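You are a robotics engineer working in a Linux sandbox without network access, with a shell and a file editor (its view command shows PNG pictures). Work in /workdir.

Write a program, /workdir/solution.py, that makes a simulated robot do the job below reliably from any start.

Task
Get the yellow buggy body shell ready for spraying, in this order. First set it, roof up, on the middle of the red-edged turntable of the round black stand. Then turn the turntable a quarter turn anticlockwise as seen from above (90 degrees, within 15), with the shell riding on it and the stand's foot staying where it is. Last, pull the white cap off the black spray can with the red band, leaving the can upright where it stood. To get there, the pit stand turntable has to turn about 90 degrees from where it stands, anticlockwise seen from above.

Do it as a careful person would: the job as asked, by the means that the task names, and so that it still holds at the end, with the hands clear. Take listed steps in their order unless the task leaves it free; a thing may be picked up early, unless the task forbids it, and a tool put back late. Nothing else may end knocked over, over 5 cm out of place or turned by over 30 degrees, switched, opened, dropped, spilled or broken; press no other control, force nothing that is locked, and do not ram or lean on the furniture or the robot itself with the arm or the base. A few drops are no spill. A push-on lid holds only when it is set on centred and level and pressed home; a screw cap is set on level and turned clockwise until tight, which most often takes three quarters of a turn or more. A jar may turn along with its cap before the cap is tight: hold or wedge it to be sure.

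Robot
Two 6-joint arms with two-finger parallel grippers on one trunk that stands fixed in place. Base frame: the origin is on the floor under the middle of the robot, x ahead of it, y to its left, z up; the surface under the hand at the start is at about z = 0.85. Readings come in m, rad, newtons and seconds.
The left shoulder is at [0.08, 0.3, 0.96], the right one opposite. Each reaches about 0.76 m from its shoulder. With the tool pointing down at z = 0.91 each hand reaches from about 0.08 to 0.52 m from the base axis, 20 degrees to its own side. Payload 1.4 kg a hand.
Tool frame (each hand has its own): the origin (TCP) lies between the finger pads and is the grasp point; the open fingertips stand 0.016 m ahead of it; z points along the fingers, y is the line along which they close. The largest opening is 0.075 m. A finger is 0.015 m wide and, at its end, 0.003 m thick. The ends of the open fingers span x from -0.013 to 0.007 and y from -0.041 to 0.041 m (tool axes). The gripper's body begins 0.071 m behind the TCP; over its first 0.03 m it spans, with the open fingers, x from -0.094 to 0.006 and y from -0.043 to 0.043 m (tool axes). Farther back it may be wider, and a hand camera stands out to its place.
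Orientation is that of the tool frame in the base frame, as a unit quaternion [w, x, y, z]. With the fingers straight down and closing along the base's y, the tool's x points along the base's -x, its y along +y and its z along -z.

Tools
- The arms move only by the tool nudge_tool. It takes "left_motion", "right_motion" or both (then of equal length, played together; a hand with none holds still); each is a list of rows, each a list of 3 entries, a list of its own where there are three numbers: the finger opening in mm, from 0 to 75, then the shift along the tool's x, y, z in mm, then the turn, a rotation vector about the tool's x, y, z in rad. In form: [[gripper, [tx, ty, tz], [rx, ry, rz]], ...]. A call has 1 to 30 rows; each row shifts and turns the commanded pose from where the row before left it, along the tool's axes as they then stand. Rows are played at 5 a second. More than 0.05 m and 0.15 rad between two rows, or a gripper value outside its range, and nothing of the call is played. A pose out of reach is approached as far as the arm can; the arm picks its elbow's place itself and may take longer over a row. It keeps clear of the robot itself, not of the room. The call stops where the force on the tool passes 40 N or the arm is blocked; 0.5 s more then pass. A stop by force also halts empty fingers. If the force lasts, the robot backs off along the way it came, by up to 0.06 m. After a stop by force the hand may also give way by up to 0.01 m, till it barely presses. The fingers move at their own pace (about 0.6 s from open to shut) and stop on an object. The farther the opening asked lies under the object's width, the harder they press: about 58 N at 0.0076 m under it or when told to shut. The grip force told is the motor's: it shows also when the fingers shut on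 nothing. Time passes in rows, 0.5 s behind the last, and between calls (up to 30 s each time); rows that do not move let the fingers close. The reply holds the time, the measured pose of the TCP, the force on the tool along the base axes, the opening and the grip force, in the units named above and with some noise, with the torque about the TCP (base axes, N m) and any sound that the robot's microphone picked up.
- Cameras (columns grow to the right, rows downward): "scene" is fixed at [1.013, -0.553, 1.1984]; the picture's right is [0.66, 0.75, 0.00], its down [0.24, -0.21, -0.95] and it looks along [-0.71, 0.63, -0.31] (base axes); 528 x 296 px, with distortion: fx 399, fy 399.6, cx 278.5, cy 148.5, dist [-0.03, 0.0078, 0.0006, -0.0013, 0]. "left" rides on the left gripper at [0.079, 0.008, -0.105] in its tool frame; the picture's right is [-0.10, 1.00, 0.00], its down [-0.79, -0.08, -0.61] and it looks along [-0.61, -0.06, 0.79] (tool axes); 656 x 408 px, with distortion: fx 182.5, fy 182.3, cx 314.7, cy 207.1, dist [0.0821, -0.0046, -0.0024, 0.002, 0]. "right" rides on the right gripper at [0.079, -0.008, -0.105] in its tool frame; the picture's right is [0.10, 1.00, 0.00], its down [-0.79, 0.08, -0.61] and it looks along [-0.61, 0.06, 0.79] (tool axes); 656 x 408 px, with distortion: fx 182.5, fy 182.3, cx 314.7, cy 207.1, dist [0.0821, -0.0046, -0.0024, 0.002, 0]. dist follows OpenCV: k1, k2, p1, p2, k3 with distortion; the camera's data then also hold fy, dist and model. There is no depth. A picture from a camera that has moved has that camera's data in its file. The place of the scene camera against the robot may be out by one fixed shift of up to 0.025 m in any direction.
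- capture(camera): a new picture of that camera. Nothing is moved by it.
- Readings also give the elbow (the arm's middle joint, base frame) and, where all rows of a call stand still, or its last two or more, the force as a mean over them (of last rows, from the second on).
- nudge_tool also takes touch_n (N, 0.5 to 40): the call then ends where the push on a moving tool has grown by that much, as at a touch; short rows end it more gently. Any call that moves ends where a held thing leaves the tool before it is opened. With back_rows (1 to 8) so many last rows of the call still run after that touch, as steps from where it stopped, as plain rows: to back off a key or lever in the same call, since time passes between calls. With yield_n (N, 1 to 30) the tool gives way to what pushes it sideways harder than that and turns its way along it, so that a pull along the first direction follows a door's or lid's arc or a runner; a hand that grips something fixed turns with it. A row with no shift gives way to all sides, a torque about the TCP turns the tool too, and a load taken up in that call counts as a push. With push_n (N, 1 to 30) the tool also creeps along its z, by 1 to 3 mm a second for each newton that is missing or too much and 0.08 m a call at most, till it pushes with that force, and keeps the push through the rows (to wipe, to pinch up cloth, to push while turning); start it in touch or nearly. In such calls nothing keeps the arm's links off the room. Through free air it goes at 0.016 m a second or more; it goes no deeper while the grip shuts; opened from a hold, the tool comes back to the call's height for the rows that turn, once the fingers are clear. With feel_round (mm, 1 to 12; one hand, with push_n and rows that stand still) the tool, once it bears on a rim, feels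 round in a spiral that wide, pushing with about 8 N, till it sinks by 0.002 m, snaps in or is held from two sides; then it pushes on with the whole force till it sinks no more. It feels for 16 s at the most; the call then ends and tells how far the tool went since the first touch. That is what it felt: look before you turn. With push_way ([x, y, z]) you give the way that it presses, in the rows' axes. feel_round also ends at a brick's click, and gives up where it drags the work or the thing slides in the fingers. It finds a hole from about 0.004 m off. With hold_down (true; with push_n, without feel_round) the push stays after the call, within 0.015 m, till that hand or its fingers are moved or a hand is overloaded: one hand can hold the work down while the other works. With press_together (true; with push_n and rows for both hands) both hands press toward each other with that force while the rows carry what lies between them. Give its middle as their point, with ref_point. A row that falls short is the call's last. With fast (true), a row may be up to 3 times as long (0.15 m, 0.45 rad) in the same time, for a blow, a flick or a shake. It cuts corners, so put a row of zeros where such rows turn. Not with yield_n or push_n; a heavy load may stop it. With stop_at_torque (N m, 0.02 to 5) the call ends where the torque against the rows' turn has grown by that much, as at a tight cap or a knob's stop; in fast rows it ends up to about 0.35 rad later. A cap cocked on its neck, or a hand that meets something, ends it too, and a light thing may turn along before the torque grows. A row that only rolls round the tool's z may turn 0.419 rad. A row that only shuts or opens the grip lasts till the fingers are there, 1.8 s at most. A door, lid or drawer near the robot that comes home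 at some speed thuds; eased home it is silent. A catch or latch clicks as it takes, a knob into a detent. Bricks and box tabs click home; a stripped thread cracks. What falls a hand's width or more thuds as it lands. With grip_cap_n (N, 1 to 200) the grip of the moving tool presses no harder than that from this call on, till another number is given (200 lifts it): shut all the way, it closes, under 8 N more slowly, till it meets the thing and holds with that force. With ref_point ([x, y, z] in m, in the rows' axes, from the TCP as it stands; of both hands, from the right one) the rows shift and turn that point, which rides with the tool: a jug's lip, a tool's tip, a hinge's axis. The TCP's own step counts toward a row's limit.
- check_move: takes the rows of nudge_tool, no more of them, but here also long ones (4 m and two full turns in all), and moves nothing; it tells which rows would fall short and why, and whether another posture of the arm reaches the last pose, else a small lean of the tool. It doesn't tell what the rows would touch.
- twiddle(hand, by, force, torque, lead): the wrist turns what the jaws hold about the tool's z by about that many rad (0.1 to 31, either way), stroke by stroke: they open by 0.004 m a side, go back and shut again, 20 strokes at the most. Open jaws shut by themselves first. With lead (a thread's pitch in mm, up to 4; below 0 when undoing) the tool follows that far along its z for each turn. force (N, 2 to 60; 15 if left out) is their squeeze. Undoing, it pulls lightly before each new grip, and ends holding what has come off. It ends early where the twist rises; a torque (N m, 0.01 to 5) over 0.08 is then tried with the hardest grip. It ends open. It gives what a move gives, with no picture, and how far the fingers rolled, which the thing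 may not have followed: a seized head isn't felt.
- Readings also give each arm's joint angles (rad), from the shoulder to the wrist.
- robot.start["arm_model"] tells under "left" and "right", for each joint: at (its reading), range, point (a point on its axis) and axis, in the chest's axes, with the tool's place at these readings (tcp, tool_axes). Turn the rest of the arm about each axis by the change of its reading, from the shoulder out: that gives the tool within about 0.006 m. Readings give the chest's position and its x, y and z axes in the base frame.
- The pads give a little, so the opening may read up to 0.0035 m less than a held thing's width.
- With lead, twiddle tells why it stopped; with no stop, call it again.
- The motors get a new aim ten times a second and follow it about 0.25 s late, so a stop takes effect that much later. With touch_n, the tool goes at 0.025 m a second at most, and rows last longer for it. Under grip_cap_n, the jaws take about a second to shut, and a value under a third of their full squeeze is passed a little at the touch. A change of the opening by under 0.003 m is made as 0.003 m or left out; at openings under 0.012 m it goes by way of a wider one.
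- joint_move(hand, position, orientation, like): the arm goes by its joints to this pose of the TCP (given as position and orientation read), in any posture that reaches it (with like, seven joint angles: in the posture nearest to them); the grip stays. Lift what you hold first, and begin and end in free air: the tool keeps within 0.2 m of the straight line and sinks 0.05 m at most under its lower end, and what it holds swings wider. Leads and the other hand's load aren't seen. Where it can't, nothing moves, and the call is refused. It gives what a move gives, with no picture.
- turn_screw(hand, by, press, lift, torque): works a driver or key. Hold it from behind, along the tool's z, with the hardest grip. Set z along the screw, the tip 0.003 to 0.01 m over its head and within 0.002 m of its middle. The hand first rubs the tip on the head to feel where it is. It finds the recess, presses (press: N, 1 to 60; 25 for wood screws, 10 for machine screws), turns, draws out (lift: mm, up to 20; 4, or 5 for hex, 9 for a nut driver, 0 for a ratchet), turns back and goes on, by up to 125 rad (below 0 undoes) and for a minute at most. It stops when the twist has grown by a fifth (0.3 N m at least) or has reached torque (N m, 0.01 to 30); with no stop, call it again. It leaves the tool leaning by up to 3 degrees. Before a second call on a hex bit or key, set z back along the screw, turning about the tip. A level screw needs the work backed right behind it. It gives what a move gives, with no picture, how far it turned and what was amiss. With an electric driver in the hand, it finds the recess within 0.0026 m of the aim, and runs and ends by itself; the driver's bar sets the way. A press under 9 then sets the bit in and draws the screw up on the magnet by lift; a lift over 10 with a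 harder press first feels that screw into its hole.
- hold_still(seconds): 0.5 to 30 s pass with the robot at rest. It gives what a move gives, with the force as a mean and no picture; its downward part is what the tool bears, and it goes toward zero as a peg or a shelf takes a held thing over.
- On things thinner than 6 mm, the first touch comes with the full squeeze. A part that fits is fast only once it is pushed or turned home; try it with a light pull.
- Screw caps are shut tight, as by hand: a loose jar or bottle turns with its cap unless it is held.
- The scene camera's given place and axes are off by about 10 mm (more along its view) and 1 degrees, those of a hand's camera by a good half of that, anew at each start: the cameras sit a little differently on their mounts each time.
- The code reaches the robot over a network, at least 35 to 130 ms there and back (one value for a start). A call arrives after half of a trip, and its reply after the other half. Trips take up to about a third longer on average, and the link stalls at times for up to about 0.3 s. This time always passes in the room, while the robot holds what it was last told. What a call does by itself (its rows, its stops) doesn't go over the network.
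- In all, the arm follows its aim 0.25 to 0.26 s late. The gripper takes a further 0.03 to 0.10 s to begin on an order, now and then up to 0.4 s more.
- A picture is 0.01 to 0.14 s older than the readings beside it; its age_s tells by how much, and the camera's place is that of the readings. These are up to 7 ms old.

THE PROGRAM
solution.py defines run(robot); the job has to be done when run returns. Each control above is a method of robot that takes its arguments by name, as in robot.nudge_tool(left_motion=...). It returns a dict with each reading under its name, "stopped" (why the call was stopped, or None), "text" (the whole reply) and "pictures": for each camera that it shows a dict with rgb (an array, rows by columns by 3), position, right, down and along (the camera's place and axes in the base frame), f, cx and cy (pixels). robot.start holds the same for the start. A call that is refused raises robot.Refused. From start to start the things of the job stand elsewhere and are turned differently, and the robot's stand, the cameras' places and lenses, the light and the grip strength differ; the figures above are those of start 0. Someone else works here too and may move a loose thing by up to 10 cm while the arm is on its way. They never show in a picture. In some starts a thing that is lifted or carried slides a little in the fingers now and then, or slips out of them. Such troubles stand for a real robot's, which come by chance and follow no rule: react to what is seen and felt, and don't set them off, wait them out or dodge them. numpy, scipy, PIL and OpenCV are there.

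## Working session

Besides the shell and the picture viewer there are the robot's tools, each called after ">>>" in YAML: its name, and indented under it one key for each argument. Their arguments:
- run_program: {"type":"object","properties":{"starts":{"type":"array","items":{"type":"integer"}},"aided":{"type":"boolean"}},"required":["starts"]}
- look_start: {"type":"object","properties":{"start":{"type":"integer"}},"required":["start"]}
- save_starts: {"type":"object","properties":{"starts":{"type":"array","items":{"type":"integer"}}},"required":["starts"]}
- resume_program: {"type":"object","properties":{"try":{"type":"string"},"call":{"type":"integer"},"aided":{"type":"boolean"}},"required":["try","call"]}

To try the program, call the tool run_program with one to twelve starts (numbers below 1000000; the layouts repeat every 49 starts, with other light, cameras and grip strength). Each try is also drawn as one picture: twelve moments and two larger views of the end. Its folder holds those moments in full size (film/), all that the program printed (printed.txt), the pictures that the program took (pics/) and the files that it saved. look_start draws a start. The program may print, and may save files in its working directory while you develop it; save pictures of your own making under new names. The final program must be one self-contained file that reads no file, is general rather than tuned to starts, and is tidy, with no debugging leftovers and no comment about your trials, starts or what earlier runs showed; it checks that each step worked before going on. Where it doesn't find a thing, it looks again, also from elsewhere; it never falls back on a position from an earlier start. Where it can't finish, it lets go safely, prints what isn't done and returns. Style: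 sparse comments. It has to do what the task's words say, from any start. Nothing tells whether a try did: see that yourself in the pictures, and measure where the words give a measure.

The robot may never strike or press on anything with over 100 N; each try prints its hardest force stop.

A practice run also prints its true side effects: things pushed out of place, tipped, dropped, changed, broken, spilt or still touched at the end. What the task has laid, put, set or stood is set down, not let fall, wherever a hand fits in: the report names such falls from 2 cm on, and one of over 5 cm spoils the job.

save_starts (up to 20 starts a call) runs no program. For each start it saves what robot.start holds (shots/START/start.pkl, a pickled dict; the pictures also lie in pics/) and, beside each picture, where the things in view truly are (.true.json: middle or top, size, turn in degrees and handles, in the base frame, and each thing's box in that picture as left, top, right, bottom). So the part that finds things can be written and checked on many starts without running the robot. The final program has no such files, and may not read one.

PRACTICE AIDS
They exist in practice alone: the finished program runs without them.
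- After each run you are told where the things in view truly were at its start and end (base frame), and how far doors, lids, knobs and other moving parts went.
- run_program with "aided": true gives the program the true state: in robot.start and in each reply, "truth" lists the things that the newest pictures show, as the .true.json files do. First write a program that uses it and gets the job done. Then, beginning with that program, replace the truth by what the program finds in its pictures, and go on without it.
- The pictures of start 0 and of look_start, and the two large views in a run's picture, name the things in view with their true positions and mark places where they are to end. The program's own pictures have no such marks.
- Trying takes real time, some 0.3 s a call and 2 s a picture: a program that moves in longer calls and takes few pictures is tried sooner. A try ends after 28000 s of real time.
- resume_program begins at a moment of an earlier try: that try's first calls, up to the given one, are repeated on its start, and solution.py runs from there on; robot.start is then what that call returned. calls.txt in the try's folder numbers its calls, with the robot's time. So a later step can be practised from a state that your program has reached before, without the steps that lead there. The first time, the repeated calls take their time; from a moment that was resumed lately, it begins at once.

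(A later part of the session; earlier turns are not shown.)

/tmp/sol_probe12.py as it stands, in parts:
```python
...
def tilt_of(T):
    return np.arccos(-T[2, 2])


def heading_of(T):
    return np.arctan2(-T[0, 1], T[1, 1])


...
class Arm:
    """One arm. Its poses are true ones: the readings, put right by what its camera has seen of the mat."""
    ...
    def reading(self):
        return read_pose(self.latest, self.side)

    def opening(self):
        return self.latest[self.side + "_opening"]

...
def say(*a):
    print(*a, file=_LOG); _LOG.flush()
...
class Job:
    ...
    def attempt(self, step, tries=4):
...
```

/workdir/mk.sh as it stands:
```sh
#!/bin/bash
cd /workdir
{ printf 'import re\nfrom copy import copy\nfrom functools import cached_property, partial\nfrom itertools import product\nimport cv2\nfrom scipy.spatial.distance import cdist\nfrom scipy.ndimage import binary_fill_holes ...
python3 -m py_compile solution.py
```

>>> run_program:
  starts: [3,13,20,26,32,44]
  aided: true

```text
start 3: the program ran to its end; ended at 291 s after 136 calls; force stops 0; side effects: none; picture: runs/046_start3/film.png
truly, at the start (base frame, m): buggy body shell middle [0.669, -0.139, 0.872], turned -89.0 degrees; pit stand top top [0.62, 0.0, 0.902], turned -90.0 degrees; pit stand turntable middle [0.62, 0.0, 0.897], turned to -0.0 degrees (shut 0.0, open 360.0); red spray paint can middle [0.554, 0.221, 0.939], turned 75.0 degrees; lid middle [0.554, 0.221, 1.023], turned 75.0 degrees; kitchen scale tare button middle [0.754, 0.235, 0.869], slid to -0.0 (shut 0.0, open 0.002); pit stand middle [0.62, 0.0, 0.871], turned -90.0 degrees; front suspension arm middle [0.786, -0.336, 0.875], turned to -0.1 degrees (shut -2.0, open 11.0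); ribbed front wheel middle [0.788, -0.302, 0.877], turned -3.0 degrees; pliers middle [0.738, 0.058, 0.858], turned -84.0 degrees; front suspension arm middle [0.788, -0.413, 0.875], turned to -0.1 degrees (shut -2.0, open 11.0); ribbed front wheel middle [0.79, -0.45, 0.877], turned 0.0 degrees; steering bellcrank middle [0.814, -0.364, 0.872], turned to -0.0 degrees (shut -25.0, open 25.0); tie rod middle [0.805, -0.418, 0.877], slid to -0.0 (shut -0.007, open 0.007); steering bellcrank middle [0.815, -0.384, 0.872], turned to -0.0 degrees (shut -25.0, open 25.0); kitchen scale middle [0.84, 0.29, 0.859], turned -90.0 degrees
truly, at the end (base frame, m): buggy body shell middle [0.58, -0.052, 0.907], turned -30.0 degrees; pit stand top top [0.62, 0.0, 0.902], turned -92.0 degrees; pit stand turntable middle [0.62, 0.0, 0.897], turned to -1.6 degrees (shut 0.0, open 360.0); red spray paint can middle [0.554, 0.221, 0.939], turned 75.0 degrees; lid middle [0.554, 0.221, 1.023], turned 75.0 degrees; pit stand middle [0.62, 0.0, 0.871], turned -90.0 degrees; pliers middle [0.738, 0.058, 0.858], turned -84.0 degrees; servo tester switch middle [0.822, -0.111, 0.868], slid to 0.0 (shut 0.0, open 0.008); servo tester knob middle [0.839, -0.115, 0.872], turned to -0.0 degrees (shut -70.0, open 70.0); servo tester middle [0.84, -0.115, 0.86], turned -90.0 degrees; ribbed front wheel middle [0.788, -0.302, 0.877], turned -3.0 degrees; steering bellcrank middle [0.814, -0.364, 0.872], turned to -0.0 degrees (shut -25.0, open 25.0); kitchen scale middle [0.84, 0.29, 0.859], turned -90.0 degrees; servo lead middle [0.863, -0.334, 0.872]; steering bellcrank middle [0.815, -0.384, 0.872], turned to -0.0 degrees (shut -25.0, open 25.0); front suspension arm middle [0.788, -0.413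, 0.875], turned to -0.1 degrees (shut -2.0, open 11.0)
truly, parts that move: pit stand turntable turns from 0 (shut) to 360 (open) degrees: -0 at the start, -1.8 to -0 on the way, -1.6 at the end; kitchen scale tare button slides from 0 (shut) to 2 (open) mm: -0 at the start, -0 to -0 on the way, -0 at the end; front suspension arm turns from -2 (shut) to 11 (open) degrees: -0.1 at the start, -0.1 to -0.1 on the way, -0.1 at the end; front suspension arm turns from -2 (shut) to 11 (open) degrees: -0.1 at the start, -0.1 to -0.1 on the way, -0.1 at the end; steering bellcrank turns from -25 (shut) to 25 (open) degrees: -0 at the start, -0 to -0 on the way, -0 at the end; tie rod slides from -7 (shut) to 7 (open) mm: -0 at the start, -0 to -0 on the way, -0 at the end; steering bellcrank turns from -25 (shut) to 25 (open) degrees: -0 at the start, -0 to -0 on the way, -0 at the end; servo horn turns from -30 (shut) to 30 (open) degrees: -0 at the start, -0 to -0 on the way, -0 at the end
TROUBLE a move was stopped: stopped in row 12 (right hand): the held thing left the tool; the commanded pose is now the measured one
dropped at 0.13 h 0.012 tail to [ -33. -144.  -17.] yaw -100 tilt 9 plate -0.6
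TROUBLE test drop
dropped at 0.143 h 0.016 tail to [ -55. -155.  -25.] yaw -108 tilt 0 plate -1.8
TROUBLE test drop
dropped at 0.049 h 0.022 tail to [-40. -52.  10.] yaw -120 tilt 21 plate -1.6
TROUBLE test drop
TROUBLE the shell is no longer where it was seen
TROUBLE the shell is no longer where it was seen
FAILED the shell is no longer where it was seen

start 13: the program ran to its end; ended at 432 s after 204 calls; force stops 0; side effects: none; picture: runs/046_start13/film.png
truly, at the start (base frame, m): buggy body shell middle [0.432, -0.235, 0.872], turned 100.0 degrees; pit stand top top [0.52, -0.05, 0.902], turned -90.0 degrees; pit stand turntable middle [0.52, -0.05, 0.897], turned to -0.0 degrees (shut 0.0, open 360.0); red spray paint can middle [0.545, 0.263, 0.939], turned -142.0 degrees; lid middle [0.545, 0.263, 1.023], turned -142.0 degrees; pit stand middle [0.52, -0.05, 0.871], turned -90.0 degrees; kitchen scale tare button middle [0.654, 0.185, 0.869], slid to -0.0 (shut 0.0, open 0.002); ribbed front wheel middle [0.688, -0.352, 0.877], turned -3.0 degrees; front suspension arm middle [0.686, -0.386, 0.875], turned to -0.1 degrees (shut -2.0, open 11.0); pliers middle [0.638, 0.008, 0.858], turned -84.0 degrees; ribbed front wheel middle [0.69, -0.5, 0.877], turned 0.0 degrees; kitchen scale middle [0.74, 0.24, 0.859], turned -90.0 degrees; servo tester switch middle [0.722, -0.161, 0.868], slid to 0.0 (shut 0.0, open 0.008)
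truly, at the end (base frame, m): buggy body shell middle [0.53, -0.039, 0.924], turned 144.0 degrees; pit stand top top [0.52, -0.05, 0.902], turned -84.0 degrees; pit stand turntable middle [0.52, -0.05, 0.897], turned to 6.0 degrees (shut 0.0, open 360.0); red spray paint can middle [0.545, 0.263, 0.939], turned -142.0 degrees; pit stand middle [0.52, -0.05, 0.871], turned -90.0 degrees; pliers middle [0.638, 0.008, 0.858], turned -84.0 degrees; lid middle [0.545, 0.263, 1.023], turned -142.0 degrees; kitchen scale tare button middle [0.654, 0.185, 0.869], slid to -0.0 (shut 0.0, open 0.002); servo tester switch middle [0.722, -0.161, 0.868], slid to 0.0 (shut 0.0, open 0.008); servo tester knob middle [0.739, -0.165, 0.872], turned to -0.0 degrees (shut -70.0, open 70.0); servo tester middle [0.74, -0.165, 0.86], turned -90.0 degrees; kitchen scale middle [0.74, 0.24, 0.859], turned -90.0 degrees; ribbed front wheel middle [0.688, -0.352, 0.877], turned -3.0 degrees
truly, parts that move: pit stand turntable turns from 0 (shut) to 360 (open) degrees: -0 at the start, -1.9 to 6.3 on the way, 6 at the end; kitchen scale tare button slides from 0 (shut) to 2 (open) mm: -0 at the start, -0 to -0 on the way, -0 at the end; front suspension arm turns from -2 (shut) to 11 (open) degrees: -0.1 at the start, -0.1 to -0.1 on the way, -0.1 at the end; servo tester switch slides from 0 (shut) to 8 (open) mm: 0 at the start, 0 to 0 on the way, 0 at the end; servo tester knob turns from -70 (shut) to 70 (open) degrees: -0 at the start, -0 to -0 on the way, -0 at the end; front suspension arm turns from -2 (shut) to 11 (open) degrees: -0.1 at the start, -0.1 to -0.1 on the way, -0.1 at the end; front suspension arm turns from -2 (shut) to 11 (open) degrees: -0.1 at the start, -0.1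 to -0.1 on the way, -0.1 at the end; battery strap turns from 0 (shut) to 115 (open) degrees: -0 at the start, -0 to -0 on the way, -0 at the end
dropped at 0.036 h 0.025 nose to [ -17. -111.  -20.] yaw 33 tilt 4 plate -0.0
TROUBLE test drop
dropped at 0.107 h 0.018 nose to [ -21. -167.  -25.] yaw 76 tilt 0 plate -0.0
TROUBLE test drop
dropped at 0.059 h 0.022 nose to [ 25. -58.   3.] yaw 50 tilt 32 plate 0.4
TROUBLE test drop
TROUBLE a move was stopped: stopped in row 7 (right hand): the held thing left the tool; the commanded pose is now the measured one
TROUBLE the right hand does not get to its place

start 20: the program ran to its end; ended at 153 s after 71 calls; force stops 0; side effects: none; picture: runs/046_start20/film.png
truly, at the start (base frame, m): buggy body shell middle [0.584, -0.406, 0.872], turned 117.0 degrees; pit stand top top [0.57, -0.05, 0.902], turned -90.0 degrees; pit stand turntable middle [0.57, -0.05, 0.897], turned to -0.0 degrees (shut 0.0, open 360.0); red spray paint can middle [0.501, 0.246, 0.939], turned 0.0 degrees; lid middle [0.501, 0.246, 1.023], turned 0.0 degrees; ribbed front wheel middle [0.74, -0.5, 0.877], turned 0.0 degrees; front suspension arm middle [0.738, -0.463, 0.875], turned to -0.1 degrees (shut -2.0, open 11.0); tie rod middle [0.755, -0.468, 0.877], slid to -0.0 (shut -0.007, open 0.007); front suspension arm middle [0.736, -0.386, 0.875], turned to -0.1 degrees (shut -2.0, open 11.0); pit stand middle [0.57, -0.05, 0.871], turned -90.0 degrees; steering rack middle [0.752, -0.424, 0.87], slid to -0.0 (shut -0.007, open 0.007); ribbed front wheel middle [0.738, -0.352, 0.877], turned -3.0 degrees; steering bellcrank middle [0.765, -0.434, 0.872], turned to -0.0 degrees (shut -25.0, open 25.0)
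truly, at the end (base frame, m): buggy body shell middle [0.579, -0.042, 0.924], turned 139.0 degrees; pit stand top top [0.57, -0.05, 0.902], turned -90.0 degrees; pit stand turntable middle [0.57, -0.05, 0.897], turned to 0.0 degrees (shut 0.0, open 360.0); red spray paint can middle [0.501, 0.246, 0.939], turned 0.0 degrees; pit stand middle [0.57, -0.05, 0.871], turned -90.0 degrees; lid middle [0.501, 0.246, 1.023], turned 0.0 degrees; pliers middle [0.688, 0.008, 0.858], turned -84.0 degrees; servo tester switch middle [0.772, -0.161, 0.868], slid to 0.0 (shut 0.0, open 0.008); servo tester knob middle [0.789, -0.165, 0.872], turned to -0.0 degrees (shut -70.0, open 70.0); kitchen scale tare button middle [0.704, 0.185, 0.869], slid to -0.0 (shut 0.0, open 0.002); servo tester middle [0.79, -0.165, 0.86], turned -90.0 degrees; ribbed front wheel middle [0.738, -0.352, 0.877], turned -3.0 degrees; front suspension arm middle [0.736, -0.386, 0.875], turned to -0.1 degrees (shut -2.0, open 11.0); tie rod middle [0.752, -0.381, 0.877], slid to -0.0 (shut -0.007, open 0.007); kitchen scale middle [0.79, 0.24, 0.859], turned -90.0 degrees
truly, parts that move: pit stand turntable turns from 0 (shut) to 360 (open) degrees: -0 at the start, -0 to 0.7 on the way, 0 at the end; front suspension arm turns from -2 (shut) to 11 (open) degrees: -0.1 at the start, -0.1 to -0.1 on the way, -0.1 at the end; tie rod slides from -7 (shut) to 7 (open) mm: -0 at the start, -0 to -0 on the way, -0 at the end; front suspension arm turns from -2 (shut) to 11 (open) degrees: -0.1 at the start, -0.1 to -0.1 on the way, -0.1 at the end; steering rack slides from -7 (shut) to 7 (open) mm: -0 at the start, -0 to -0 on the way, -0 at the end; steering bellcrank turns from -25 (shut) to 25 (open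) degrees: -0 at the start, -0 to -0 on the way, -0 at the end; servo tester knob turns from -70 (shut) to 70 (open) degrees: -0 at the start, -0 to -0 on the way, -0 at the end; front suspension arm turns from -2 (shut) to 11 (open) degrees: -0.1 at the start, -0.1 to -0.1 on the way, -0.1 at the end
dropped at 0.041 h 0.019 nose to [-30. -33.  15.] yaw 62 tilt 31 plate 0.7
TROUBLE test drop

start 26: the program ran to its end; ended at 242 s after 108 calls; force stops 0; side effects: none; picture: runs/046_start26/film.png
truly, at the start (base frame, m): buggy body shell middle [0.56, -0.306, 0.872], turned -156.0 degrees; pit stand top top [0.62, -0.1, 0.902], turned -90.0 degrees; pit stand turntable middle [0.62, -0.1, 0.897], turned to -0.0 degrees (shut 0.0, open 360.0); red spray paint can middle [0.637, 0.104, 0.939], turned 161.0 degrees; pit stand middle [0.62, -0.1, 0.871], turned -90.0 degrees; lid middle [0.637, 0.104, 1.023], turned 161.0 degrees; kitchen scale tare button middle [0.754, 0.135, 0.869], slid to -0.0 (shut 0.0, open 0.002); ribbed front wheel middle [0.788, -0.402, 0.877], turned -3.0 degrees; front suspension arm middle [0.786, -0.436, 0.875], turned to -0.1 degrees (shut -2.0, open 11.0); pliers middle [0.738, -0.042, 0.858], turned -84.0 degrees; servo tester switch middle [0.822, -0.211, 0.868], slid to 0.0 (shut 0.0, open 0.008); front suspension arm middle [0.788, -0.513, 0.875], turned to -0.1 degrees (shut -2.0, open 11.0); servo tester knob middle [0.839, -0.215, 0.872], turned to -0.0 degrees (shut -70.0, open 70.0)
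truly, at the end (base frame, m): buggy body shell middle [0.613, -0.11, 0.924], turned -44.0 degrees; pit stand top top [0.62, -0.1, 0.902], turned -89.0 degrees; pit stand turntable middle [0.62, -0.1, 0.897], turned to 0.6 degrees (shut 0.0, open 360.0); red spray paint can middle [0.637, 0.104, 0.939], turned 161.0 degrees; pit stand middle [0.62, -0.1, 0.871], turned -90.0 degrees; pliers middle [0.738, -0.042, 0.858], turned -84.0 degrees; lid middle [0.637, 0.104, 1.023], turned 161.0 degrees; servo tester switch middle [0.822, -0.211, 0.868], slid to 0.0 (shut 0.0, open 0.008); servo tester knob middle [0.839, -0.215, 0.872], turned to -0.0 degrees (shut -70.0, open 70.0); servo tester middle [0.84, -0.215, 0.86], turned -90.0 degrees; kitchen scale tare button middle [0.754, 0.135, 0.869], slid to -0.0 (shut 0.0, open 0.002); ribbed front wheel middle [0.788, -0.402, 0.877], turned -3.0 degrees; front suspension arm middle [0.786, -0.436, 0.875], turned to -0.1 degrees (shut -2.0, open 11.0); kitchen scale middle [0.84, 0.19, 0.859], turned -90.0 degrees; front suspension arm middle [0.788, -0.513, 0.875], turned to -0.1 degrees (shut -2.0, open 11.0)
truly, parts that move: pit stand turntable turns from 0 (shut) to 360 (open) degrees: -0 at the start, -0 to 0.6 on the way, 0.6 at the end; kitchen scale tare button slides from 0 (shut) to 2 (open) mm: -0 at the start, -0 to -0 on the way, -0 at the end; front suspension arm turns from -2 (shut) to 11 (open) degrees: -0.1 at the start, -0.1 to -0.1 on the way, -0.1 at the end; servo tester switch slides from 0 (shut) to 8 (open) mm: 0 at the start, 0 to 0 on the way, 0 at the end; front suspension arm turns from -2 (shut) to 11 (open) degrees: -0.1 at the start, -0.1 to -0.1 on the way, -0.1 at the end; servo tester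 knob turns from -70 (shut) to 70 (open) degrees: -0 at the start, -0 to -0 on the way, -0 at the end; rear suspension arm turns from -2 (shut) to 11 (open) degrees: -0.1 at the start, -0.1 to -0.1 on the way, -0.1 at the end; tie rod slides from -7 (shut) to 7 (open) mm: -0 at the start, -0 to -0 on the way, -0 at the end
TROUBLE a move was stopped: stopped in row 5 (right hand): the held thing left the tool; the commanded pose is now the measured one
dropped at 0.036 h 0.011 tail to [-28. -50.  13.] yaw -125 tilt 23 plate -0.0
TROUBLE test drop
TROUBLE the shell is no longer where it was seen
TROUBLE the shell is no longer where it was seen

start 32: the program ran to its end; ended at 150 s after 76 calls; force stops 0; side effects: none; picture: runs/046_start32/film.png
truly, at the start (base frame, m): buggy body shell middle [0.498, -0.417, 0.872], turned 160.0 degrees; pit stand top top [0.52, -0.1, 0.902], turned -90.0 degrees; pit stand turntable middle [0.52, -0.1, 0.897], turned to -0.0 degrees (shut 0.0, open 360.0); red spray paint can middle [0.564, 0.172, 0.939], turned 81.0 degrees; lid middle [0.564, 0.172, 1.023], turned 81.0 degrees; kitchen scale tare button middle [0.654, 0.135, 0.869], slid to -0.0 (shut 0.0, open 0.002); kitchen scale middle [0.74, 0.19, 0.859], turned -90.0 degrees; wheel nut middle [0.69, -0.559, 0.877], turned 0.0 degrees; ribbed front wheel middle [0.69, -0.55, 0.877], turned 0.0 degrees; front suspension arm middle [0.688, -0.513, 0.875], turned to -0.1 degrees (shut -2.0, open 11.0); front suspension arm middle [0.686, -0.436, 0.875], turned to -0.1 degrees (shut -2.0, open 11.0); tie rod middle [0.705, -0.518, 0.877], slid to -0.0 (shut -0.007, open 0.007); pliers middle [0.638, -0.042, 0.858], turned -84.0 degrees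; steering rack middle [0.702, -0.474, 0.87], slid to -0.0 (shut -0.007, open 0.007); ribbed front wheel middle [0.688, -0.402, 0.877], turned -3.0 degrees; pit stand middle [0.52, -0.1, 0.871], turned -90.0 degrees
truly, at the end (base frame, m): buggy body shell middle [0.528, -0.094, 0.924], turned 135.0 degrees; pit stand top top [0.52, -0.1, 0.902], turned -86.0 degrees; pit stand turntable middle [0.52, -0.1, 0.897], turned to 4.0 degrees (shut 0.0, open 360.0); red spray paint can middle [0.564, 0.172, 0.939], turned 81.0 degrees; pit stand middle [0.52, -0.1, 0.871], turned -90.0 degrees; pliers middle [0.638, -0.042, 0.858], turned -84.0 degrees; lid middle [0.564, 0.172, 1.023], turned 81.0 degrees; servo tester switch middle [0.722, -0.211, 0.868], slid to 0.0 (shut 0.0, open 0.008); servo tester knob middle [0.739, -0.215, 0.872], turned to -0.0 degrees (shut -70.0, open 70.0); kitchen scale tare button middle [0.654, 0.135, 0.869], slid to -0.0 (shut 0.0, open 0.002); servo tester middle [0.74, -0.215, 0.86], turned -90.0 degrees; ribbed front wheel middle [0.688, -0.402, 0.877], turned -3.0 degrees; kitchen scale middle [0.74, 0.19, 0.859], turned -90.0 degrees; front suspension arm middle [0.686, -0.436, 0.875], turned to -0.1 degrees (shut -2.0, open 11.0); tie rod middle [0.702, -0.431, 0.877], slid to -0.0 (shut -0.007, open 0.007)
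truly, parts that move: pit stand turntable turns from 0 (shut) to 360 (open) degrees: -0 at the start, -0 to 4 on the way, 4 at the end; kitchen scale tare button slides from 0 (shut) to 2 (open) mm: -0 at the start, -0 to -0 on the way, -0 at the end; front suspension arm turns from -2 (shut) to 11 (open) degrees: -0.1 at the start, -0.1 to -0.1 on the way, -0.1 at the end; front suspension arm turns from -2 (shut) to 11 (open) degrees: -0.1 at the start, -0.1 to -0.1 on the way, -0.1 at the end; tie rod slides from -7 (shut) to 7 (open) mm: -0 at the start, -0 to -0 on the way, -0 at the end; steering rack slides from -7 (shut) to 7 (open) mm: -0 at the start, -0 to -0 on the way, -0 at the end; steering bellcrank turns from -25 (shut) to 25 (open) degrees: -0 at the start, -0 to -0 on the way, -0 at the end; steering bellcrank turns from -25 (shut) to 25 (open) degrees: -0 at the start, -0 to -0 on the way, -0 at the end
dropped at 0.126 h 0.018 nose to [ -12. -113.    1.] yaw 63 tilt 19 plate 0.6
TROUBLE test drop

start 44: the program ran to its end; ended at 144 s after 69 calls; force stops 0; side effects: none; picture: runs/046_start44/film.png
truly, at the start (base frame, m): buggy body shell middle [0.579, -0.311, 0.872], turned 43.0 degrees; pit stand top top [0.57, -0.1, 0.902], turned -90.0 degrees; pit stand turntable middle [0.57, -0.1, 0.897], turned to -0.0 degrees (shut 0.0, open 360.0); red spray paint can middle [0.551, 0.097, 0.939], turned 122.0 degrees; lid middle [0.551, 0.097, 1.023], turned 122.0 degrees; kitchen scale tare button middle [0.704, 0.135, 0.869], slid to -0.0 (shut 0.0, open 0.002); kitchen scale middle [0.79, 0.19, 0.859], turned -90.0 degrees; pit stand middle [0.57, -0.1, 0.871], turned -90.0 degrees; pliers middle [0.688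, -0.042, 0.858], turned -84.0 degrees
truly, at the end (base frame, m): buggy body shell middle [0.58, -0.09, 0.924], turned 138.0 degrees; pit stand top top [0.57, -0.1, 0.902], turned -93.0 degrees; pit stand turntable middle [0.57, -0.1, 0.897], turned to -2.8 degrees (shut 0.0, open 360.0); red spray paint can middle [0.551, 0.097, 0.939], turned 122.0 degrees; pit stand middle [0.57, -0.1, 0.871], turned -90.0 degrees; lid middle [0.551, 0.097, 1.023], turned 122.0 degrees; pliers middle [0.688, -0.042, 0.858], turned -84.0 degrees; servo tester switch middle [0.772, -0.211, 0.868], slid to 0.0 (shut 0.0, open 0.008); kitchen scale tare button middle [0.704, 0.135, 0.869], slid to -0.0 (shut 0.0, open 0.002); servo tester knob middle [0.789, -0.215, 0.872], turned to -0.0 degrees (shut -70.0, open 70.0); servo tester middle [0.79, -0.215, 0.86], turned -90.0 degrees; ribbed front wheel middle [0.738, -0.402, 0.877], turned -3.0 degrees; kitchen scale middle [0.79, 0.19, 0.859], turned -90.0 degrees; front suspension arm middle [0.736, -0.436, 0.875], turned to -0.1 degrees (shut -2.0, open 11.0)
truly, parts that move: pit stand turntable turns from 0 (shut) to 360 (open) degrees: -0 at the start, -2.8 to -0 on the way, -2.8 at the end; kitchen scale tare button slides from 0 (shut) to 2 (open) mm: -0 at the start, -0 to -0 on the way, -0 at the end; servo tester switch slides from 0 (shut) to 8 (open) mm: 0 at the start, 0 to 0 on the way, 0 at the end; servo tester knob turns from -70 (shut) to 70 (open) degrees: -0 at the start, -0 to -0 on the way, -0 at the end; front suspension arm turns from -2 (shut) to 11 (open) degrees: -0.1 at the start, -0.1 to -0.1 on the way, -0.1 at the end; steering bellcrank turns from -25 (shut) to 25 (open) degrees: -0 at the start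, -0 to -0 on the way, -0 at the end; steering bellcrank turns from -25 (shut) to 25 (open) degrees: -0 at the start, -0 to -0 on the way, -0 at the end; front suspension arm turns from -2 (shut) to 11 (open) degrees: -0.1 at the start, -0.1 to -0.1 on the way, -0.1 at the end
dropped at 0.122 h 0.017 nose to [ -33. -108.    1.] yaw 53 tilt 19 plate -0.1
TROUBLE test drop
```

```bash
cd /workdir && cat > dev/probe13.py <<'E'
_send2 = Arm.send
def _watched(self, commands, *a, **k):
    A, q, op = self.reading(), np.array(self.latest[self.side + '_joint angles']), self.opening()
    r = _send2(self, commands, *a, **k)
    if self.side == 'right' and 0.035 < op < 0.055 and self.grip == 0 and len(commands):
        B = self.reading()
        say('CARRY', self.latest['time_s'], 'moved', (1000 * (B - A)[:3, 3]).round(), 'head', np.degrees([heading_of(A), heading_of(B)]).round(), 'tilt', np.degrees([tilt_of(A), tilt_of(B)]).round(), 'op', op, self.opening(), 'q', q.round(2), np.round(self.latest['right_joint angles'], 2), (r or '')[:18])
    return r
Arm.send = _watched
def run(robot):
    job = Job(robot)
    try:
        job.attempt(job.survey); job.attempt(job.set_shell, 6)
    except Failed as e: print('FAILED', e)
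E
./mk.sh job probe13; grep -vE "^#" runs/046_start3/log.txt | tail -32 | cut -c1-170
```

```text
  spot shell [ 0.5622 -0.1514  0.85  ] -108.6 | err [-2.8  3.6] -0.6 tilt 0
pinched dz -5.9 right t 207.7 p [ 0.5651 -0.1398  0.8866] lead [-0.6 -1.4 -0. ] F [3.9 0.9 0.9] op 0.0456 
TROUBLE test drop
DUMP 4
  leaning 1.55 1.44
  spot shell [ 0.5675 -0.0577  0.902 ] -123.4 | err [-12.5  -5.7] -3.4 tilt 21
counts [[0, 14], [1, 12]] dyaw 30.4 match 0.2 7
  spot stand [0.6061 0.0053 0.85  ] -0.8 | err [-13.9   5.3] 0.8 tilt 0
  spot can [0.5548 0.2254 0.8498] -0.0 | err [0.8 4.4] -0.0 tilt 0
OFFSET [-73.8  -2.4]
TRUE OFFSET [-65.    8.6] rel 62 tilt 21
plan [  56. -131.] None
  leaning 1.68 0
  spot shell [ 0.5738 -0.0356  0.8858] -116.1 | err [-6.2 16.4] 3.9 tilt 21
follow share 0.22 shift [ 8.  -6.8 -0.1] -3.3
  spot shell MISS
TROUBLE the shell is no longer where it was seen
DUMP 5
  leaning 1.55 1.35
  spot shell [ 0.5585 -0.0488  0.902 ] -131.7 | err [-21.5   3.2] -11.7 tilt 21
counts [[0, 3], [7, 10]] dyaw -8.6 match 0.0 33
  spot stand [0.6143 0.0011 0.85  ] -9.2 | err [-5.7  1.1] -7.6 tilt 0
  spot can [0.5508 0.2243 0.8496] 0.0 | err [-3.2  3.3] 0.0 tilt 0
OFFSET [-74.4   8.5]
TRUE OFFSET [-65.    8.6] rel 62 tilt 21
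plan [  60. -139.] None
  leaning 1.69 0
  spot shell [ 0.5647 -0.0541  0.8887] -116.1 | err [-15.3  -2.1] 3.9 tilt 21
follow share 0.26 shift [ 9.1  2.  -0.5] -6.1
  spot shell MISS
TROUBLE the shell is no longer where it was seen
DUMP 6
```

>>> run_program:
  starts: [49,75,88,83,85,90]
  aided: true

```text
start 49: the program ran to its end; ended at 367 s after 101 calls; force stops 0; side effects: shell tipped; shell was dropped, not set down; picture: runs/047_start49/film.png
truly, at the start (base frame, m): buggy body shell middle [0.542, -0.24, 0.872], turned -157.0 degrees; pit stand top top [0.52, -0.05, 0.902], turned -90.0 degrees; pit stand turntable middle [0.52, -0.05, 0.897], turned to -0.0 degrees (shut 0.0, open 360.0); red spray paint can middle [0.548, 0.181, 0.939], turned -96.0 degrees; lid middle [0.548, 0.181, 1.023], turned -96.0 degrees; pit stand middle [0.52, -0.05, 0.871], turned -90.0 degrees; kitchen scale tare button middle [0.654, 0.185, 0.869], slid to -0.0 (shut 0.0, open 0.002); ribbed front wheel middle [0.688, -0.352, 0.877], turned -3.0 degrees; front suspension arm middle [0.686, -0.386, 0.875], turned to -0.1 degrees (shut -2.0, open 11.0); tie rod middle [0.702, -0.381, 0.877], slid to -0.0 (shut -0.007, open 0.007); front suspension arm middle [0.688, -0.463, 0.875], turned to -0.1 degrees (shut -2.0, open 11.0); steering knuckle middle [0.69, -0.49, 0.877], turned to -0.0 degrees (shut -25.0, open 25.0); kitchen scale middle [0.74, 0.24, 0.859], turned -90.0 degrees; tie rod middle [0.705, -0.468, 0.877], slid to -0.0 (shut -0.007, open 0.007); servo tester switch middle [0.722, -0.161, 0.868], slid to 0.0 (shut 0.0, open 0.008); ribbed front wheel middle [0.69, -0.5, 0.877], turned 0.0 degrees
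truly, at the end (base frame, m): buggy body shell middle [0.574, -0.187, 0.868], turned 67.0 degrees; pit stand top top [0.52, -0.05, 0.902], turned -90.0 degrees; pit stand turntable middle [0.52, -0.05, 0.897], turned to -0.0 degrees (shut 0.0, open 360.0); red spray paint can middle [0.548, 0.181, 0.939], turned -96.0 degrees; servo tester switch middle [0.722, -0.161, 0.868], slid to 0.0 (shut 0.0, open 0.008); servo tester knob middle [0.739, -0.165, 0.872], turned to -0.0 degrees (shut -70.0, open 70.0); pit stand middle [0.52, -0.05, 0.871], turned -90.0 degrees; lid middle [0.548, 0.181, 1.023], turned -96.0 degrees; servo tester middle [0.74, -0.165, 0.86], turned -90.0 degrees; pliers middle [0.638, 0.008, 0.858], turned -84.0 degrees; wheel nut middle [0.688, -0.343, 0.878], turned -3.0 degrees; ribbed front wheel middle [0.688, -0.352, 0.877], turned -3.0 degrees; front suspension arm middle [0.686, -0.386, 0.875], turned to -0.1 degrees (shut -2.0, open 11.0); tie rod middle [0.702, -0.381, 0.877], slid to -0.0 (shut -0.007, open 0.007); servo lead middle [0.763, -0.384, 0.872]; steering bellcrank middle [0.714, -0.414, 0.872], turned to -0.0 degrees (shut -25.0, open 25.0)
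truly, parts that move: pit stand turntable turns from 0 (shut) to 360 (open) degrees: -0 at the start, -0 to -0 on the way, -0 at the end; kitchen scale tare button slides from 0 (shut) to 2 (open) mm: -0 at the start, -0 to -0 on the way, -0 at the end; front suspension arm turns from -2 (shut) to 11 (open) degrees: -0.1 at the start, -0.1 to -0.1 on the way, -0.1 at the end; tie rod slides from -7 (shut) to 7 (open) mm: -0 at the start, -0 to -0 on the way, -0 at the end; front suspension arm turns from -2 (shut) to 11 (open) degrees: -0.1 at the start, -0.1 to -0.1 on the way, -0.1 at the end; steering knuckle turns from -25 (shut) to 25 (open) degrees: -0 at the start, -0 to -0 on the way, -0 at the end; servo tester switch slides from 0 (shut) to 8 (open) mm: 0 at the start, 0 to 0 on the way, 0 at the end; servo tester knob turns from -70 (shut) to 70 (open) degrees: -0 at the start, -0 to -0 on the way, -0 at the end
TROUBLE a move was stopped: stopped in row 7 (right hand): the held thing left the tool; the commanded pose is now the measured one
TROUBLE the shell could not be measured
TROUBLE the shell is no longer where it was seen
TROUBLE the shell is no longer where it was seen
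TROUBLE the shell is no longer where it was seen
TROUBLE the shell is no longer where it was seen
FAILED the shell is no longer where it was seen

start 75: the program ran to its end; ended at 75 s after 42 calls; force stops 0; side effects: none; picture: runs/047_start75/film.png
truly, at the start (base frame, m): buggy body shell middle [0.56, -0.306, 0.872], turned -156.0 degrees; pit stand top top [0.62, -0.1, 0.902], turned -90.0 degrees; pit stand turntable middle [0.62, -0.1, 0.897], turned to -0.0 degrees (shut 0.0, open 360.0); red spray paint can middle [0.637, 0.104, 0.939], turned 161.0 degrees; pit stand middle [0.62, -0.1, 0.871], turned -90.0 degrees; lid middle [0.637, 0.104, 1.023], turned 161.0 degrees; kitchen scale tare button middle [0.754, 0.135, 0.869], slid to -0.0 (shut 0.0, open 0.002); ribbed front wheel middle [0.788, -0.402, 0.877], turned -3.0 degrees; pliers middle [0.738, -0.042, 0.858], turned -84.0 degrees; servo tester switch middle [0.822, -0.211, 0.868], slid to 0.0 (shut 0.0, open 0.008); front suspension arm middle [0.788, -0.513, 0.875], turned to -0.1 degrees (shut -2.0, open 11.0); servo tester knob middle [0.839, -0.215, 0.872], turned to -0.0 degrees (shut -70.0, open 70.0)
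truly, at the end (base frame, m): buggy body shell middle [0.613, -0.111, 0.924], turned -41.0 degrees; pit stand top top [0.62, -0.1, 0.902], turned -89.0 degrees; pit stand turntable middle [0.62, -0.1, 0.897], turned to 0.7 degrees (shut 0.0, open 360.0); red spray paint can middle [0.637, 0.104, 0.939], turned 161.0 degrees; pit stand middle [0.62, -0.1, 0.871], turned -90.0 degrees; pliers middle [0.738, -0.042, 0.858], turned -84.0 degrees; lid middle [0.637, 0.104, 1.023], turned 161.0 degrees; servo tester switch middle [0.822, -0.211, 0.868], slid to 0.0 (shut 0.0, open 0.008); servo tester knob middle [0.839, -0.215, 0.872], turned to -0.0 degrees (shut -70.0, open 70.0); servo tester middle [0.84, -0.215, 0.86], turned -90.0 degrees; kitchen scale tare button middle [0.754, 0.135, 0.869], slid to -0.0 (shut 0.0, open 0.002); ribbed front wheel middle [0.788, -0.402, 0.877], turned -3.0 degrees; kitchen scale middle [0.84, 0.19, 0.859], turned -90.0 degrees
truly, parts that move: pit stand turntable turns from 0 (shut) to 360 (open) degrees: -0 at the start, -0 to 0.7 on the way, 0.7 at the end; kitchen scale tare button slides from 0 (shut) to 2 (open) mm: -0 at the start, -0 to -0 on the way, -0 at the end; servo tester switch slides from 0 (shut) to 8 (open) mm: 0 at the start, 0 to 0 on the way, 0 at the end; front suspension arm turns from -2 (shut) to 11 (open) degrees: -0.1 at the start, -0.1 to -0.1 on the way, -0.1 at the end; servo tester knob turns from -70 (shut) to 70 (open) degrees: -0 at the start, -0 to -0 on the way, -0 at the end; front suspension arm turns from -2 (shut) to 11 (open) degrees: -0.1 at the start, -0.1 to -0.1 on the way, -0.1 at the end; front suspension arm turns from -2 (shut) to 11 (open) degrees: -0.1 at the start, -0.1 to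 -0.1 on the way, -0.1 at the end; tie rod slides from -7 (shut) to 7 (open) mm: -0 at the start, -0 to -0 on the way, -0 at the end

start 88: the program ran to its end; ended at 213 s after 86 calls; force stops 0; side effects: none; picture: runs/047_start88/film.png
truly, at the start (base frame, m): buggy body shell middle [0.411, -0.358, 0.872], turned -158.0 degrees; pit stand top top [0.52, -0.05, 0.902], turned -90.0 degrees; pit stand turntable middle [0.52, -0.05, 0.897], turned to -0.0 degrees (shut 0.0, open 360.0); red spray paint can middle [0.379, 0.168, 0.939], turned -100.0 degrees; lid middle [0.379, 0.168, 1.023], turned -100.0 degrees; kitchen scale middle [0.74, 0.24, 0.859], turned -90.0 degrees; pliers middle [0.638, 0.008, 0.858], turned -84.0 degrees; pit stand middle [0.52, -0.05, 0.871], turned -90.0 degrees; ribbed front wheel middle [0.69, -0.5, 0.877], turned 0.0 degrees; front suspension arm middle [0.688, -0.463, 0.875], turned to -0.1 degrees (shut -2.0, open 11.0); tie rod middle [0.705, -0.468, 0.877], slid to -0.0 (shut -0.007, open 0.007); steering bellcrank middle [0.715, -0.434, 0.872], turned to -0.0 degrees (shut -25.0, open 25.0); steering bellcrank middle [0.714, -0.414, 0.872], turned to -0.0 degrees (shut -25.0, open 25.0); ribbed front wheel middle [0.688, -0.352, 0.877], turned -3.0 degrees; servo horn middle [0.739, -0.435, 0.873], turned to -0.0 degrees (shut -30.0, open 30.0)
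truly, at the end (base frame, m): buggy body shell middle [0.516, -0.058, 0.924], turned -40.0 degrees; pit stand top top [0.52, -0.05, 0.902], turned -90.0 degrees; pit stand turntable middle [0.52, -0.05, 0.897], turned to 0.0 degrees (shut 0.0, open 360.0); red spray paint can middle [0.379, 0.168, 0.939], turned -100.0 degrees; pit stand middle [0.52, -0.05, 0.871], turned -90.0 degrees; lid middle [0.379, 0.168, 1.023], turned -100.0 degrees; pliers middle [0.638, 0.008, 0.858], turned -84.0 degrees; servo tester switch middle [0.722, -0.161, 0.868], slid to 0.0 (shut 0.0, open 0.008); servo tester knob middle [0.739, -0.165, 0.872], turned to -0.0 degrees (shut -70.0, open 70.0); servo tester middle [0.74, -0.165, 0.86], turned -90.0 degrees; ribbed front wheel middle [0.688, -0.352, 0.877], turned -3.0 degrees; front suspension arm middle [0.686, -0.386, 0.875], turned to -0.1 degrees (shut -2.0, open 11.0); steering bellcrank middle [0.714, -0.414, 0.872], turned to -0.0 degrees (shut -25.0, open 25.0); servo lead middle [0.763, -0.384, 0.872]; steering bellcrank middle [0.715, -0.434, 0.872], turned to -0.0 degrees (shut -25.0, open 25.0); front suspension arm middle [0.688, -0.463, 0.875], turned to -0.1 degrees (shut -2.0, open 11.0)
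truly, parts that move: pit stand turntable turns from 0 (shut) to 360 (open) degrees: -0 at the start, -0 to -0 on the way, 0 at the end; front suspension arm turns from -2 (shut) to 11 (open) degrees: -0.1 at the start, -0.1 to -0.1 on the way, -0.1 at the end; tie rod slides from -7 (shut) to 7 (open) mm: -0 at the start, -0 to -0 on the way, -0 at the end; steering bellcrank turns from -25 (shut) to 25 (open) degrees: -0 at the start, -0 to -0 on the way, -0 at the end; steering bellcrank turns from -25 (shut) to 25 (open) degrees: -0 at the start, -0 to -0 on the way, -0 at the end; servo horn turns from -30 (shut) to 30 (open) degrees: -0 at the start, -0 to -0 on the way, -0 at the end; kitchen scale tare button slides from 0 (shut) to 2 (open) mm: -0 at the start, -0 to -0 on the way, -0 at the end; servo tester switch slides from 0 (shut) to 8 (open) mm: 0 at the start, 0 to 0 on the way, 0 at the end
TROUBLE a move was stopped: stopped in row 8 (right hand): the held thing left the tool; the commanded pose is now the measured one

start 83: the program ran to its end; ended at 75 s after 44 calls; force stops 0; side effects: none; picture: runs/047_start83/film.png
truly, at the start (base frame, m): buggy body shell middle [0.559, -0.302, 0.872], turned -161.0 degrees; pit stand top top [0.62, -0.1, 0.902], turned -90.0 degrees; pit stand turntable middle [0.62, -0.1, 0.897], turned to -0.0 degrees (shut 0.0, open 360.0); red spray paint can middle [0.535, 0.159, 0.939], turned -69.0 degrees; lid middle [0.535, 0.159, 1.023], turned -69.0 degrees; pit stand middle [0.62, -0.1, 0.871], turned -90.0 degrees; kitchen scale tare button middle [0.754, 0.135, 0.869], slid to -0.0 (shut 0.0, open 0.002); ribbed front wheel middle [0.788, -0.402, 0.877], turned -3.0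 degrees; front suspension arm middle [0.786, -0.436, 0.875], turned to -0.1 degrees (shut -2.0, open 11.0); pliers middle [0.738, -0.042, 0.858], turned -84.0 degrees; servo tester switch middle [0.822, -0.211, 0.868], slid to 0.0 (shut 0.0, open 0.008); front suspension arm middle [0.788, -0.513, 0.875], turned to -0.1 degrees (shut -2.0, open 11.0)
truly, at the end (base frame, m): buggy body shell middle [0.616, -0.108, 0.924], turned -40.0 degrees; pit stand top top [0.62, -0.1, 0.902], turned -92.0 degrees; pit stand turntable middle [0.62, -0.1, 0.897], turned to -1.9 degrees (shut 0.0, open 360.0); red spray paint can middle [0.535, 0.159, 0.939], turned -69.0 degrees; pit stand middle [0.62, -0.1, 0.871], turned -90.0 degrees; pliers middle [0.738, -0.042, 0.858], turned -84.0 degrees; servo tester switch middle [0.822, -0.211, 0.868], slid to 0.0 (shut 0.0, open 0.008); lid middle [0.535, 0.159, 1.023], turned -69.0 degrees; servo tester knob middle [0.839, -0.215, 0.872], turned to -0.0 degrees (shut -70.0, open 70.0); servo tester middle [0.84, -0.215, 0.86], turned -90.0 degrees; kitchen scale tare button middle [0.754, 0.135, 0.869], slid to -0.0 (shut 0.0, open 0.002); ribbed front wheel middle [0.788, -0.402, 0.877], turned -3.0 degrees; front suspension arm middle [0.786, -0.436, 0.875], turned to -0.1 degrees (shut -2.0, open 11.0); kitchen scale middle [0.84, 0.19, 0.859], turned -90.0 degrees; front suspension arm middle [0.788, -0.513, 0.875], turned to -0.1 degrees (shut -2.0, open 11.0)
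truly, parts that move: pit stand turntable turns from 0 (shut) to 360 (open) degrees: -0 at the start, -1.9 to -0 on the way, -1.9 at the end; kitchen scale tare button slides from 0 (shut) to 2 (open) mm: -0 at the start, -0 to -0 on the way, -0 at the end; front suspension arm turns from -2 (shut) to 11 (open) degrees: -0.1 at the start, -0.1 to -0.1 on the way, -0.1 at the end; servo tester switch slides from 0 (shut) to 8 (open) mm: 0 at the start, 0 to 0 on the way, 0 at the end; front suspension arm turns from -2 (shut) to 11 (open) degrees: -0.1 at the start, -0.1 to -0.1 on the way, -0.1 at the end; servo tester knob turns from -70 (shut) to 70 (open) degrees: -0 at the start, -0 to -0 on the way, -0 at the end; front suspension arm turns from -2 (shut) to 11 (open) degrees: -0.1 at the start, -0.1 to -0.1 on the way, -0.1 at the end; tie rod slides from -7 (shut) to 7 (open) mm: -0 at the start, -0 to -0 on the way, -0 at the end

start 85: the program ran to its end; ended at 71 s after 37 calls; force stops 0; side effects: none; picture: runs/047_start85/film.png
truly, at the start (base frame, m): buggy body shell middle [0.479, -0.268, 0.872], turned -153.0 degrees; pit stand top top [0.57, -0.05, 0.902], turned -90.0 degrees; pit stand turntable middle [0.57, -0.05, 0.897], turned to -0.0 degrees (shut 0.0, open 360.0); red spray paint can middle [0.574, 0.246, 0.939], turned 116.0 degrees; lid middle [0.574, 0.246, 1.023], turned 116.0 degrees; pit stand middle [0.57, -0.05, 0.871], turned -90.0 degrees; kitchen scale middle [0.79, 0.24, 0.859], turned -90.0 degrees; pliers middle [0.688, 0.008, 0.858], turned -84.0 degrees; ribbed front wheel middle [0.74, -0.5, 0.877], turned 0.0 degrees; front suspension arm middle [0.738, -0.463, 0.875], turned to -0.1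 degrees (shut -2.0, open 11.0); front suspension arm middle [0.736, -0.386, 0.875], turned to -0.1 degrees (shut -2.0, open 11.0); steering bellcrank middle [0.765, -0.434, 0.872], turned to -0.0 degrees (shut -25.0, open 25.0); ribbed front wheel middle [0.738, -0.352, 0.877], turned -3.0 degrees; steering bellcrank middle [0.764, -0.414, 0.872], turned to -0.0 degrees (shut -25.0, open 25.0)
truly, at the end (base frame, m): buggy body shell middle [0.563, -0.055, 0.924], turned -41.0 degrees; pit stand top top [0.57, -0.05, 0.902], turned -90.0 degrees; pit stand turntable middle [0.57, -0.05, 0.897], turned to -0.4 degrees (shut 0.0, open 360.0); red spray paint can middle [0.574, 0.246, 0.939], turned 116.0 degrees; pit stand middle [0.57, -0.05, 0.871], turned -90.0 degrees; pliers middle [0.688, 0.008, 0.858], turned -84.0 degrees; lid middle [0.574, 0.246, 1.023], turned 116.0 degrees; servo tester switch middle [0.772, -0.161, 0.868], slid to 0.0 (shut 0.0, open 0.008); servo tester knob middle [0.789, -0.165, 0.872], turned to -0.0 degrees (shut -70.0, open 70.0); servo tester middle [0.79, -0.165, 0.86], turned -90.0 degrees; kitchen scale tare button middle [0.704, 0.185, 0.869], slid to -0.0 (shut 0.0, open 0.002); wheel nut middle [0.738, -0.343, 0.878], turned -3.0 degrees; ribbed front wheel middle [0.738, -0.352, 0.877], turned -3.0 degrees; steering bellcrank middle [0.764, -0.414, 0.872], turned to -0.0 degrees (shut -25.0, open 25.0)
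truly, parts that move: pit stand turntable turns from 0 (shut) to 360 (open) degrees: -0 at the start, -0.4 to -0 on the way, -0.4 at the end; front suspension arm turns from -2 (shut) to 11 (open) degrees: -0.1 at the start, -0.1 to -0.1 on the way, -0.1 at the end; front suspension arm turns from -2 (shut) to 11 (open) degrees: -0.1 at the start, -0.1 to -0.1 on the way, -0.1 at the end; steering bellcrank turns from -25 (shut) to 25 (open) degrees: -0 at the start, -0 to -0 on the way, -0 at the end; steering bellcrank turns from -25 (shut) to 25 (open) degrees: -0 at the start, -0 to -0 on the way, -0 at the end; servo tester switch slides from 0 (shut) to 8 (open) mm: 0 at the start, 0 to 0 on the way, 0 at the end; servo tester knob turns from -70 (shut) to 70 (open) degrees: -0 at the start, -0 to -0 on the way, -0 at the end; front suspension arm turns from -2 (shut) to 11 (open) degrees: -0.1 at the start, -0.1 to -0.1 on the way, -0.1 at the end

start 90: the program ran to its end; ended at 86 s after 47 calls; force stops 0; side effects: none; picture: runs/047_start90/film.png
truly, at the start (base frame, m): buggy body shell middle [0.631, -0.315, 0.872], turned -149.0 degrees; pit stand top top [0.62, -0.1, 0.902], turned -90.0 degrees; pit stand turntable middle [0.62, -0.1, 0.897], turned to -0.0 degrees (shut 0.0, open 360.0); red spray paint can middle [0.584, 0.042, 0.939], turned -58.0 degrees; pit stand middle [0.62, -0.1, 0.871], turned -90.0 degrees; lid middle [0.584, 0.042, 1.023], turned -58.0 degrees; kitchen scale tare button middle [0.754, 0.135, 0.869], slid to -0.0 (shut 0.0, open 0.002); ribbed front wheel middle [0.788, -0.402, 0.877], turned -3.0 degrees; front suspension arm middle [0.786, -0.436, 0.875], turned to -0.1 degrees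 (shut -2.0, open 11.0); tie rod middle [0.802, -0.431, 0.877], slid to -0.0 (shut -0.007, open 0.007); pliers middle [0.738, -0.042, 0.858], turned -84.0 degrees; front suspension arm middle [0.788, -0.513, 0.875], turned to -0.1 degrees (shut -2.0, open 11.0); servo tester knob middle [0.839, -0.215, 0.872], turned to -0.0 degrees (shut -70.0, open 70.0)
truly, at the end (base frame, m): buggy body shell middle [0.624, -0.11, 0.924], turned -40.0 degrees; pit stand top top [0.62, -0.1, 0.902], turned -90.0 degrees; pit stand turntable middle [0.62, -0.1, 0.897], turned to 0.0 degrees (shut 0.0, open 360.0); red spray paint can middle [0.584, 0.042, 0.939], turned -58.0 degrees; pit stand middle [0.62, -0.1, 0.871], turned -90.0 degrees; lid middle [0.584, 0.042, 1.023], turned -58.0 degrees; pliers middle [0.738, -0.042, 0.858], turned -84.0 degrees; servo tester switch middle [0.822, -0.211, 0.868], slid to 0.0 (shut 0.0, open 0.008); servo tester knob middle [0.839, -0.215, 0.872], turned to -0.0 degrees (shut -70.0, open 70.0); servo tester middle [0.84, -0.215, 0.86], turned -90.0 degrees; ribbed front wheel middle [0.788, -0.402, 0.877], turned -3.0 degrees; front suspension arm middle [0.786, -0.436, 0.875], turned to -0.1 degrees (shut -2.0, open 11.0); tie rod middle [0.802, -0.431, 0.877], slid to -0.0 (shut -0.007, open 0.007); kitchen scale middle [0.84, 0.19, 0.859], turned -90.0 degrees; front suspension arm middle [0.788, -0.513, 0.875], turned to -0.1 degrees (shut -2.0, open 11.0)
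truly, parts that move: pit stand turntable turns from 0 (shut) to 360 (open) degrees: -0 at the start, -0 to -0 on the way, 0 at the end; kitchen scale tare button slides from 0 (shut) to 2 (open) mm: -0 at the start, -0 to -0 on the way, -0 at the end; front suspension arm turns from -2 (shut) to 11 (open) degrees: -0.1 at the start, -0.1 to -0.1 on the way, -0.1 at the end; tie rod slides from -7 (shut) to 7 (open) mm: -0 at the start, -0 to -0 on the way, -0 at the end; front suspension arm turns from -2 (shut) to 11 (open) degrees: -0.1 at the start, -0.1 to -0.1 on the way, -0.1 at the end; servo tester knob turns from -70 (shut) to 70 (open) degrees: -0 at the start, -0 to -0 on the way, -0 at the end; steering knuckle turns from -25 (shut) to 25 (open) degrees: -0 at the start, -0 to -0 on the way, -0 at the end; servo tester switch slides from 0 (shut) to 8 (open) mm: 0 at the start, 0 to 0 on the way, 0 at the end
```

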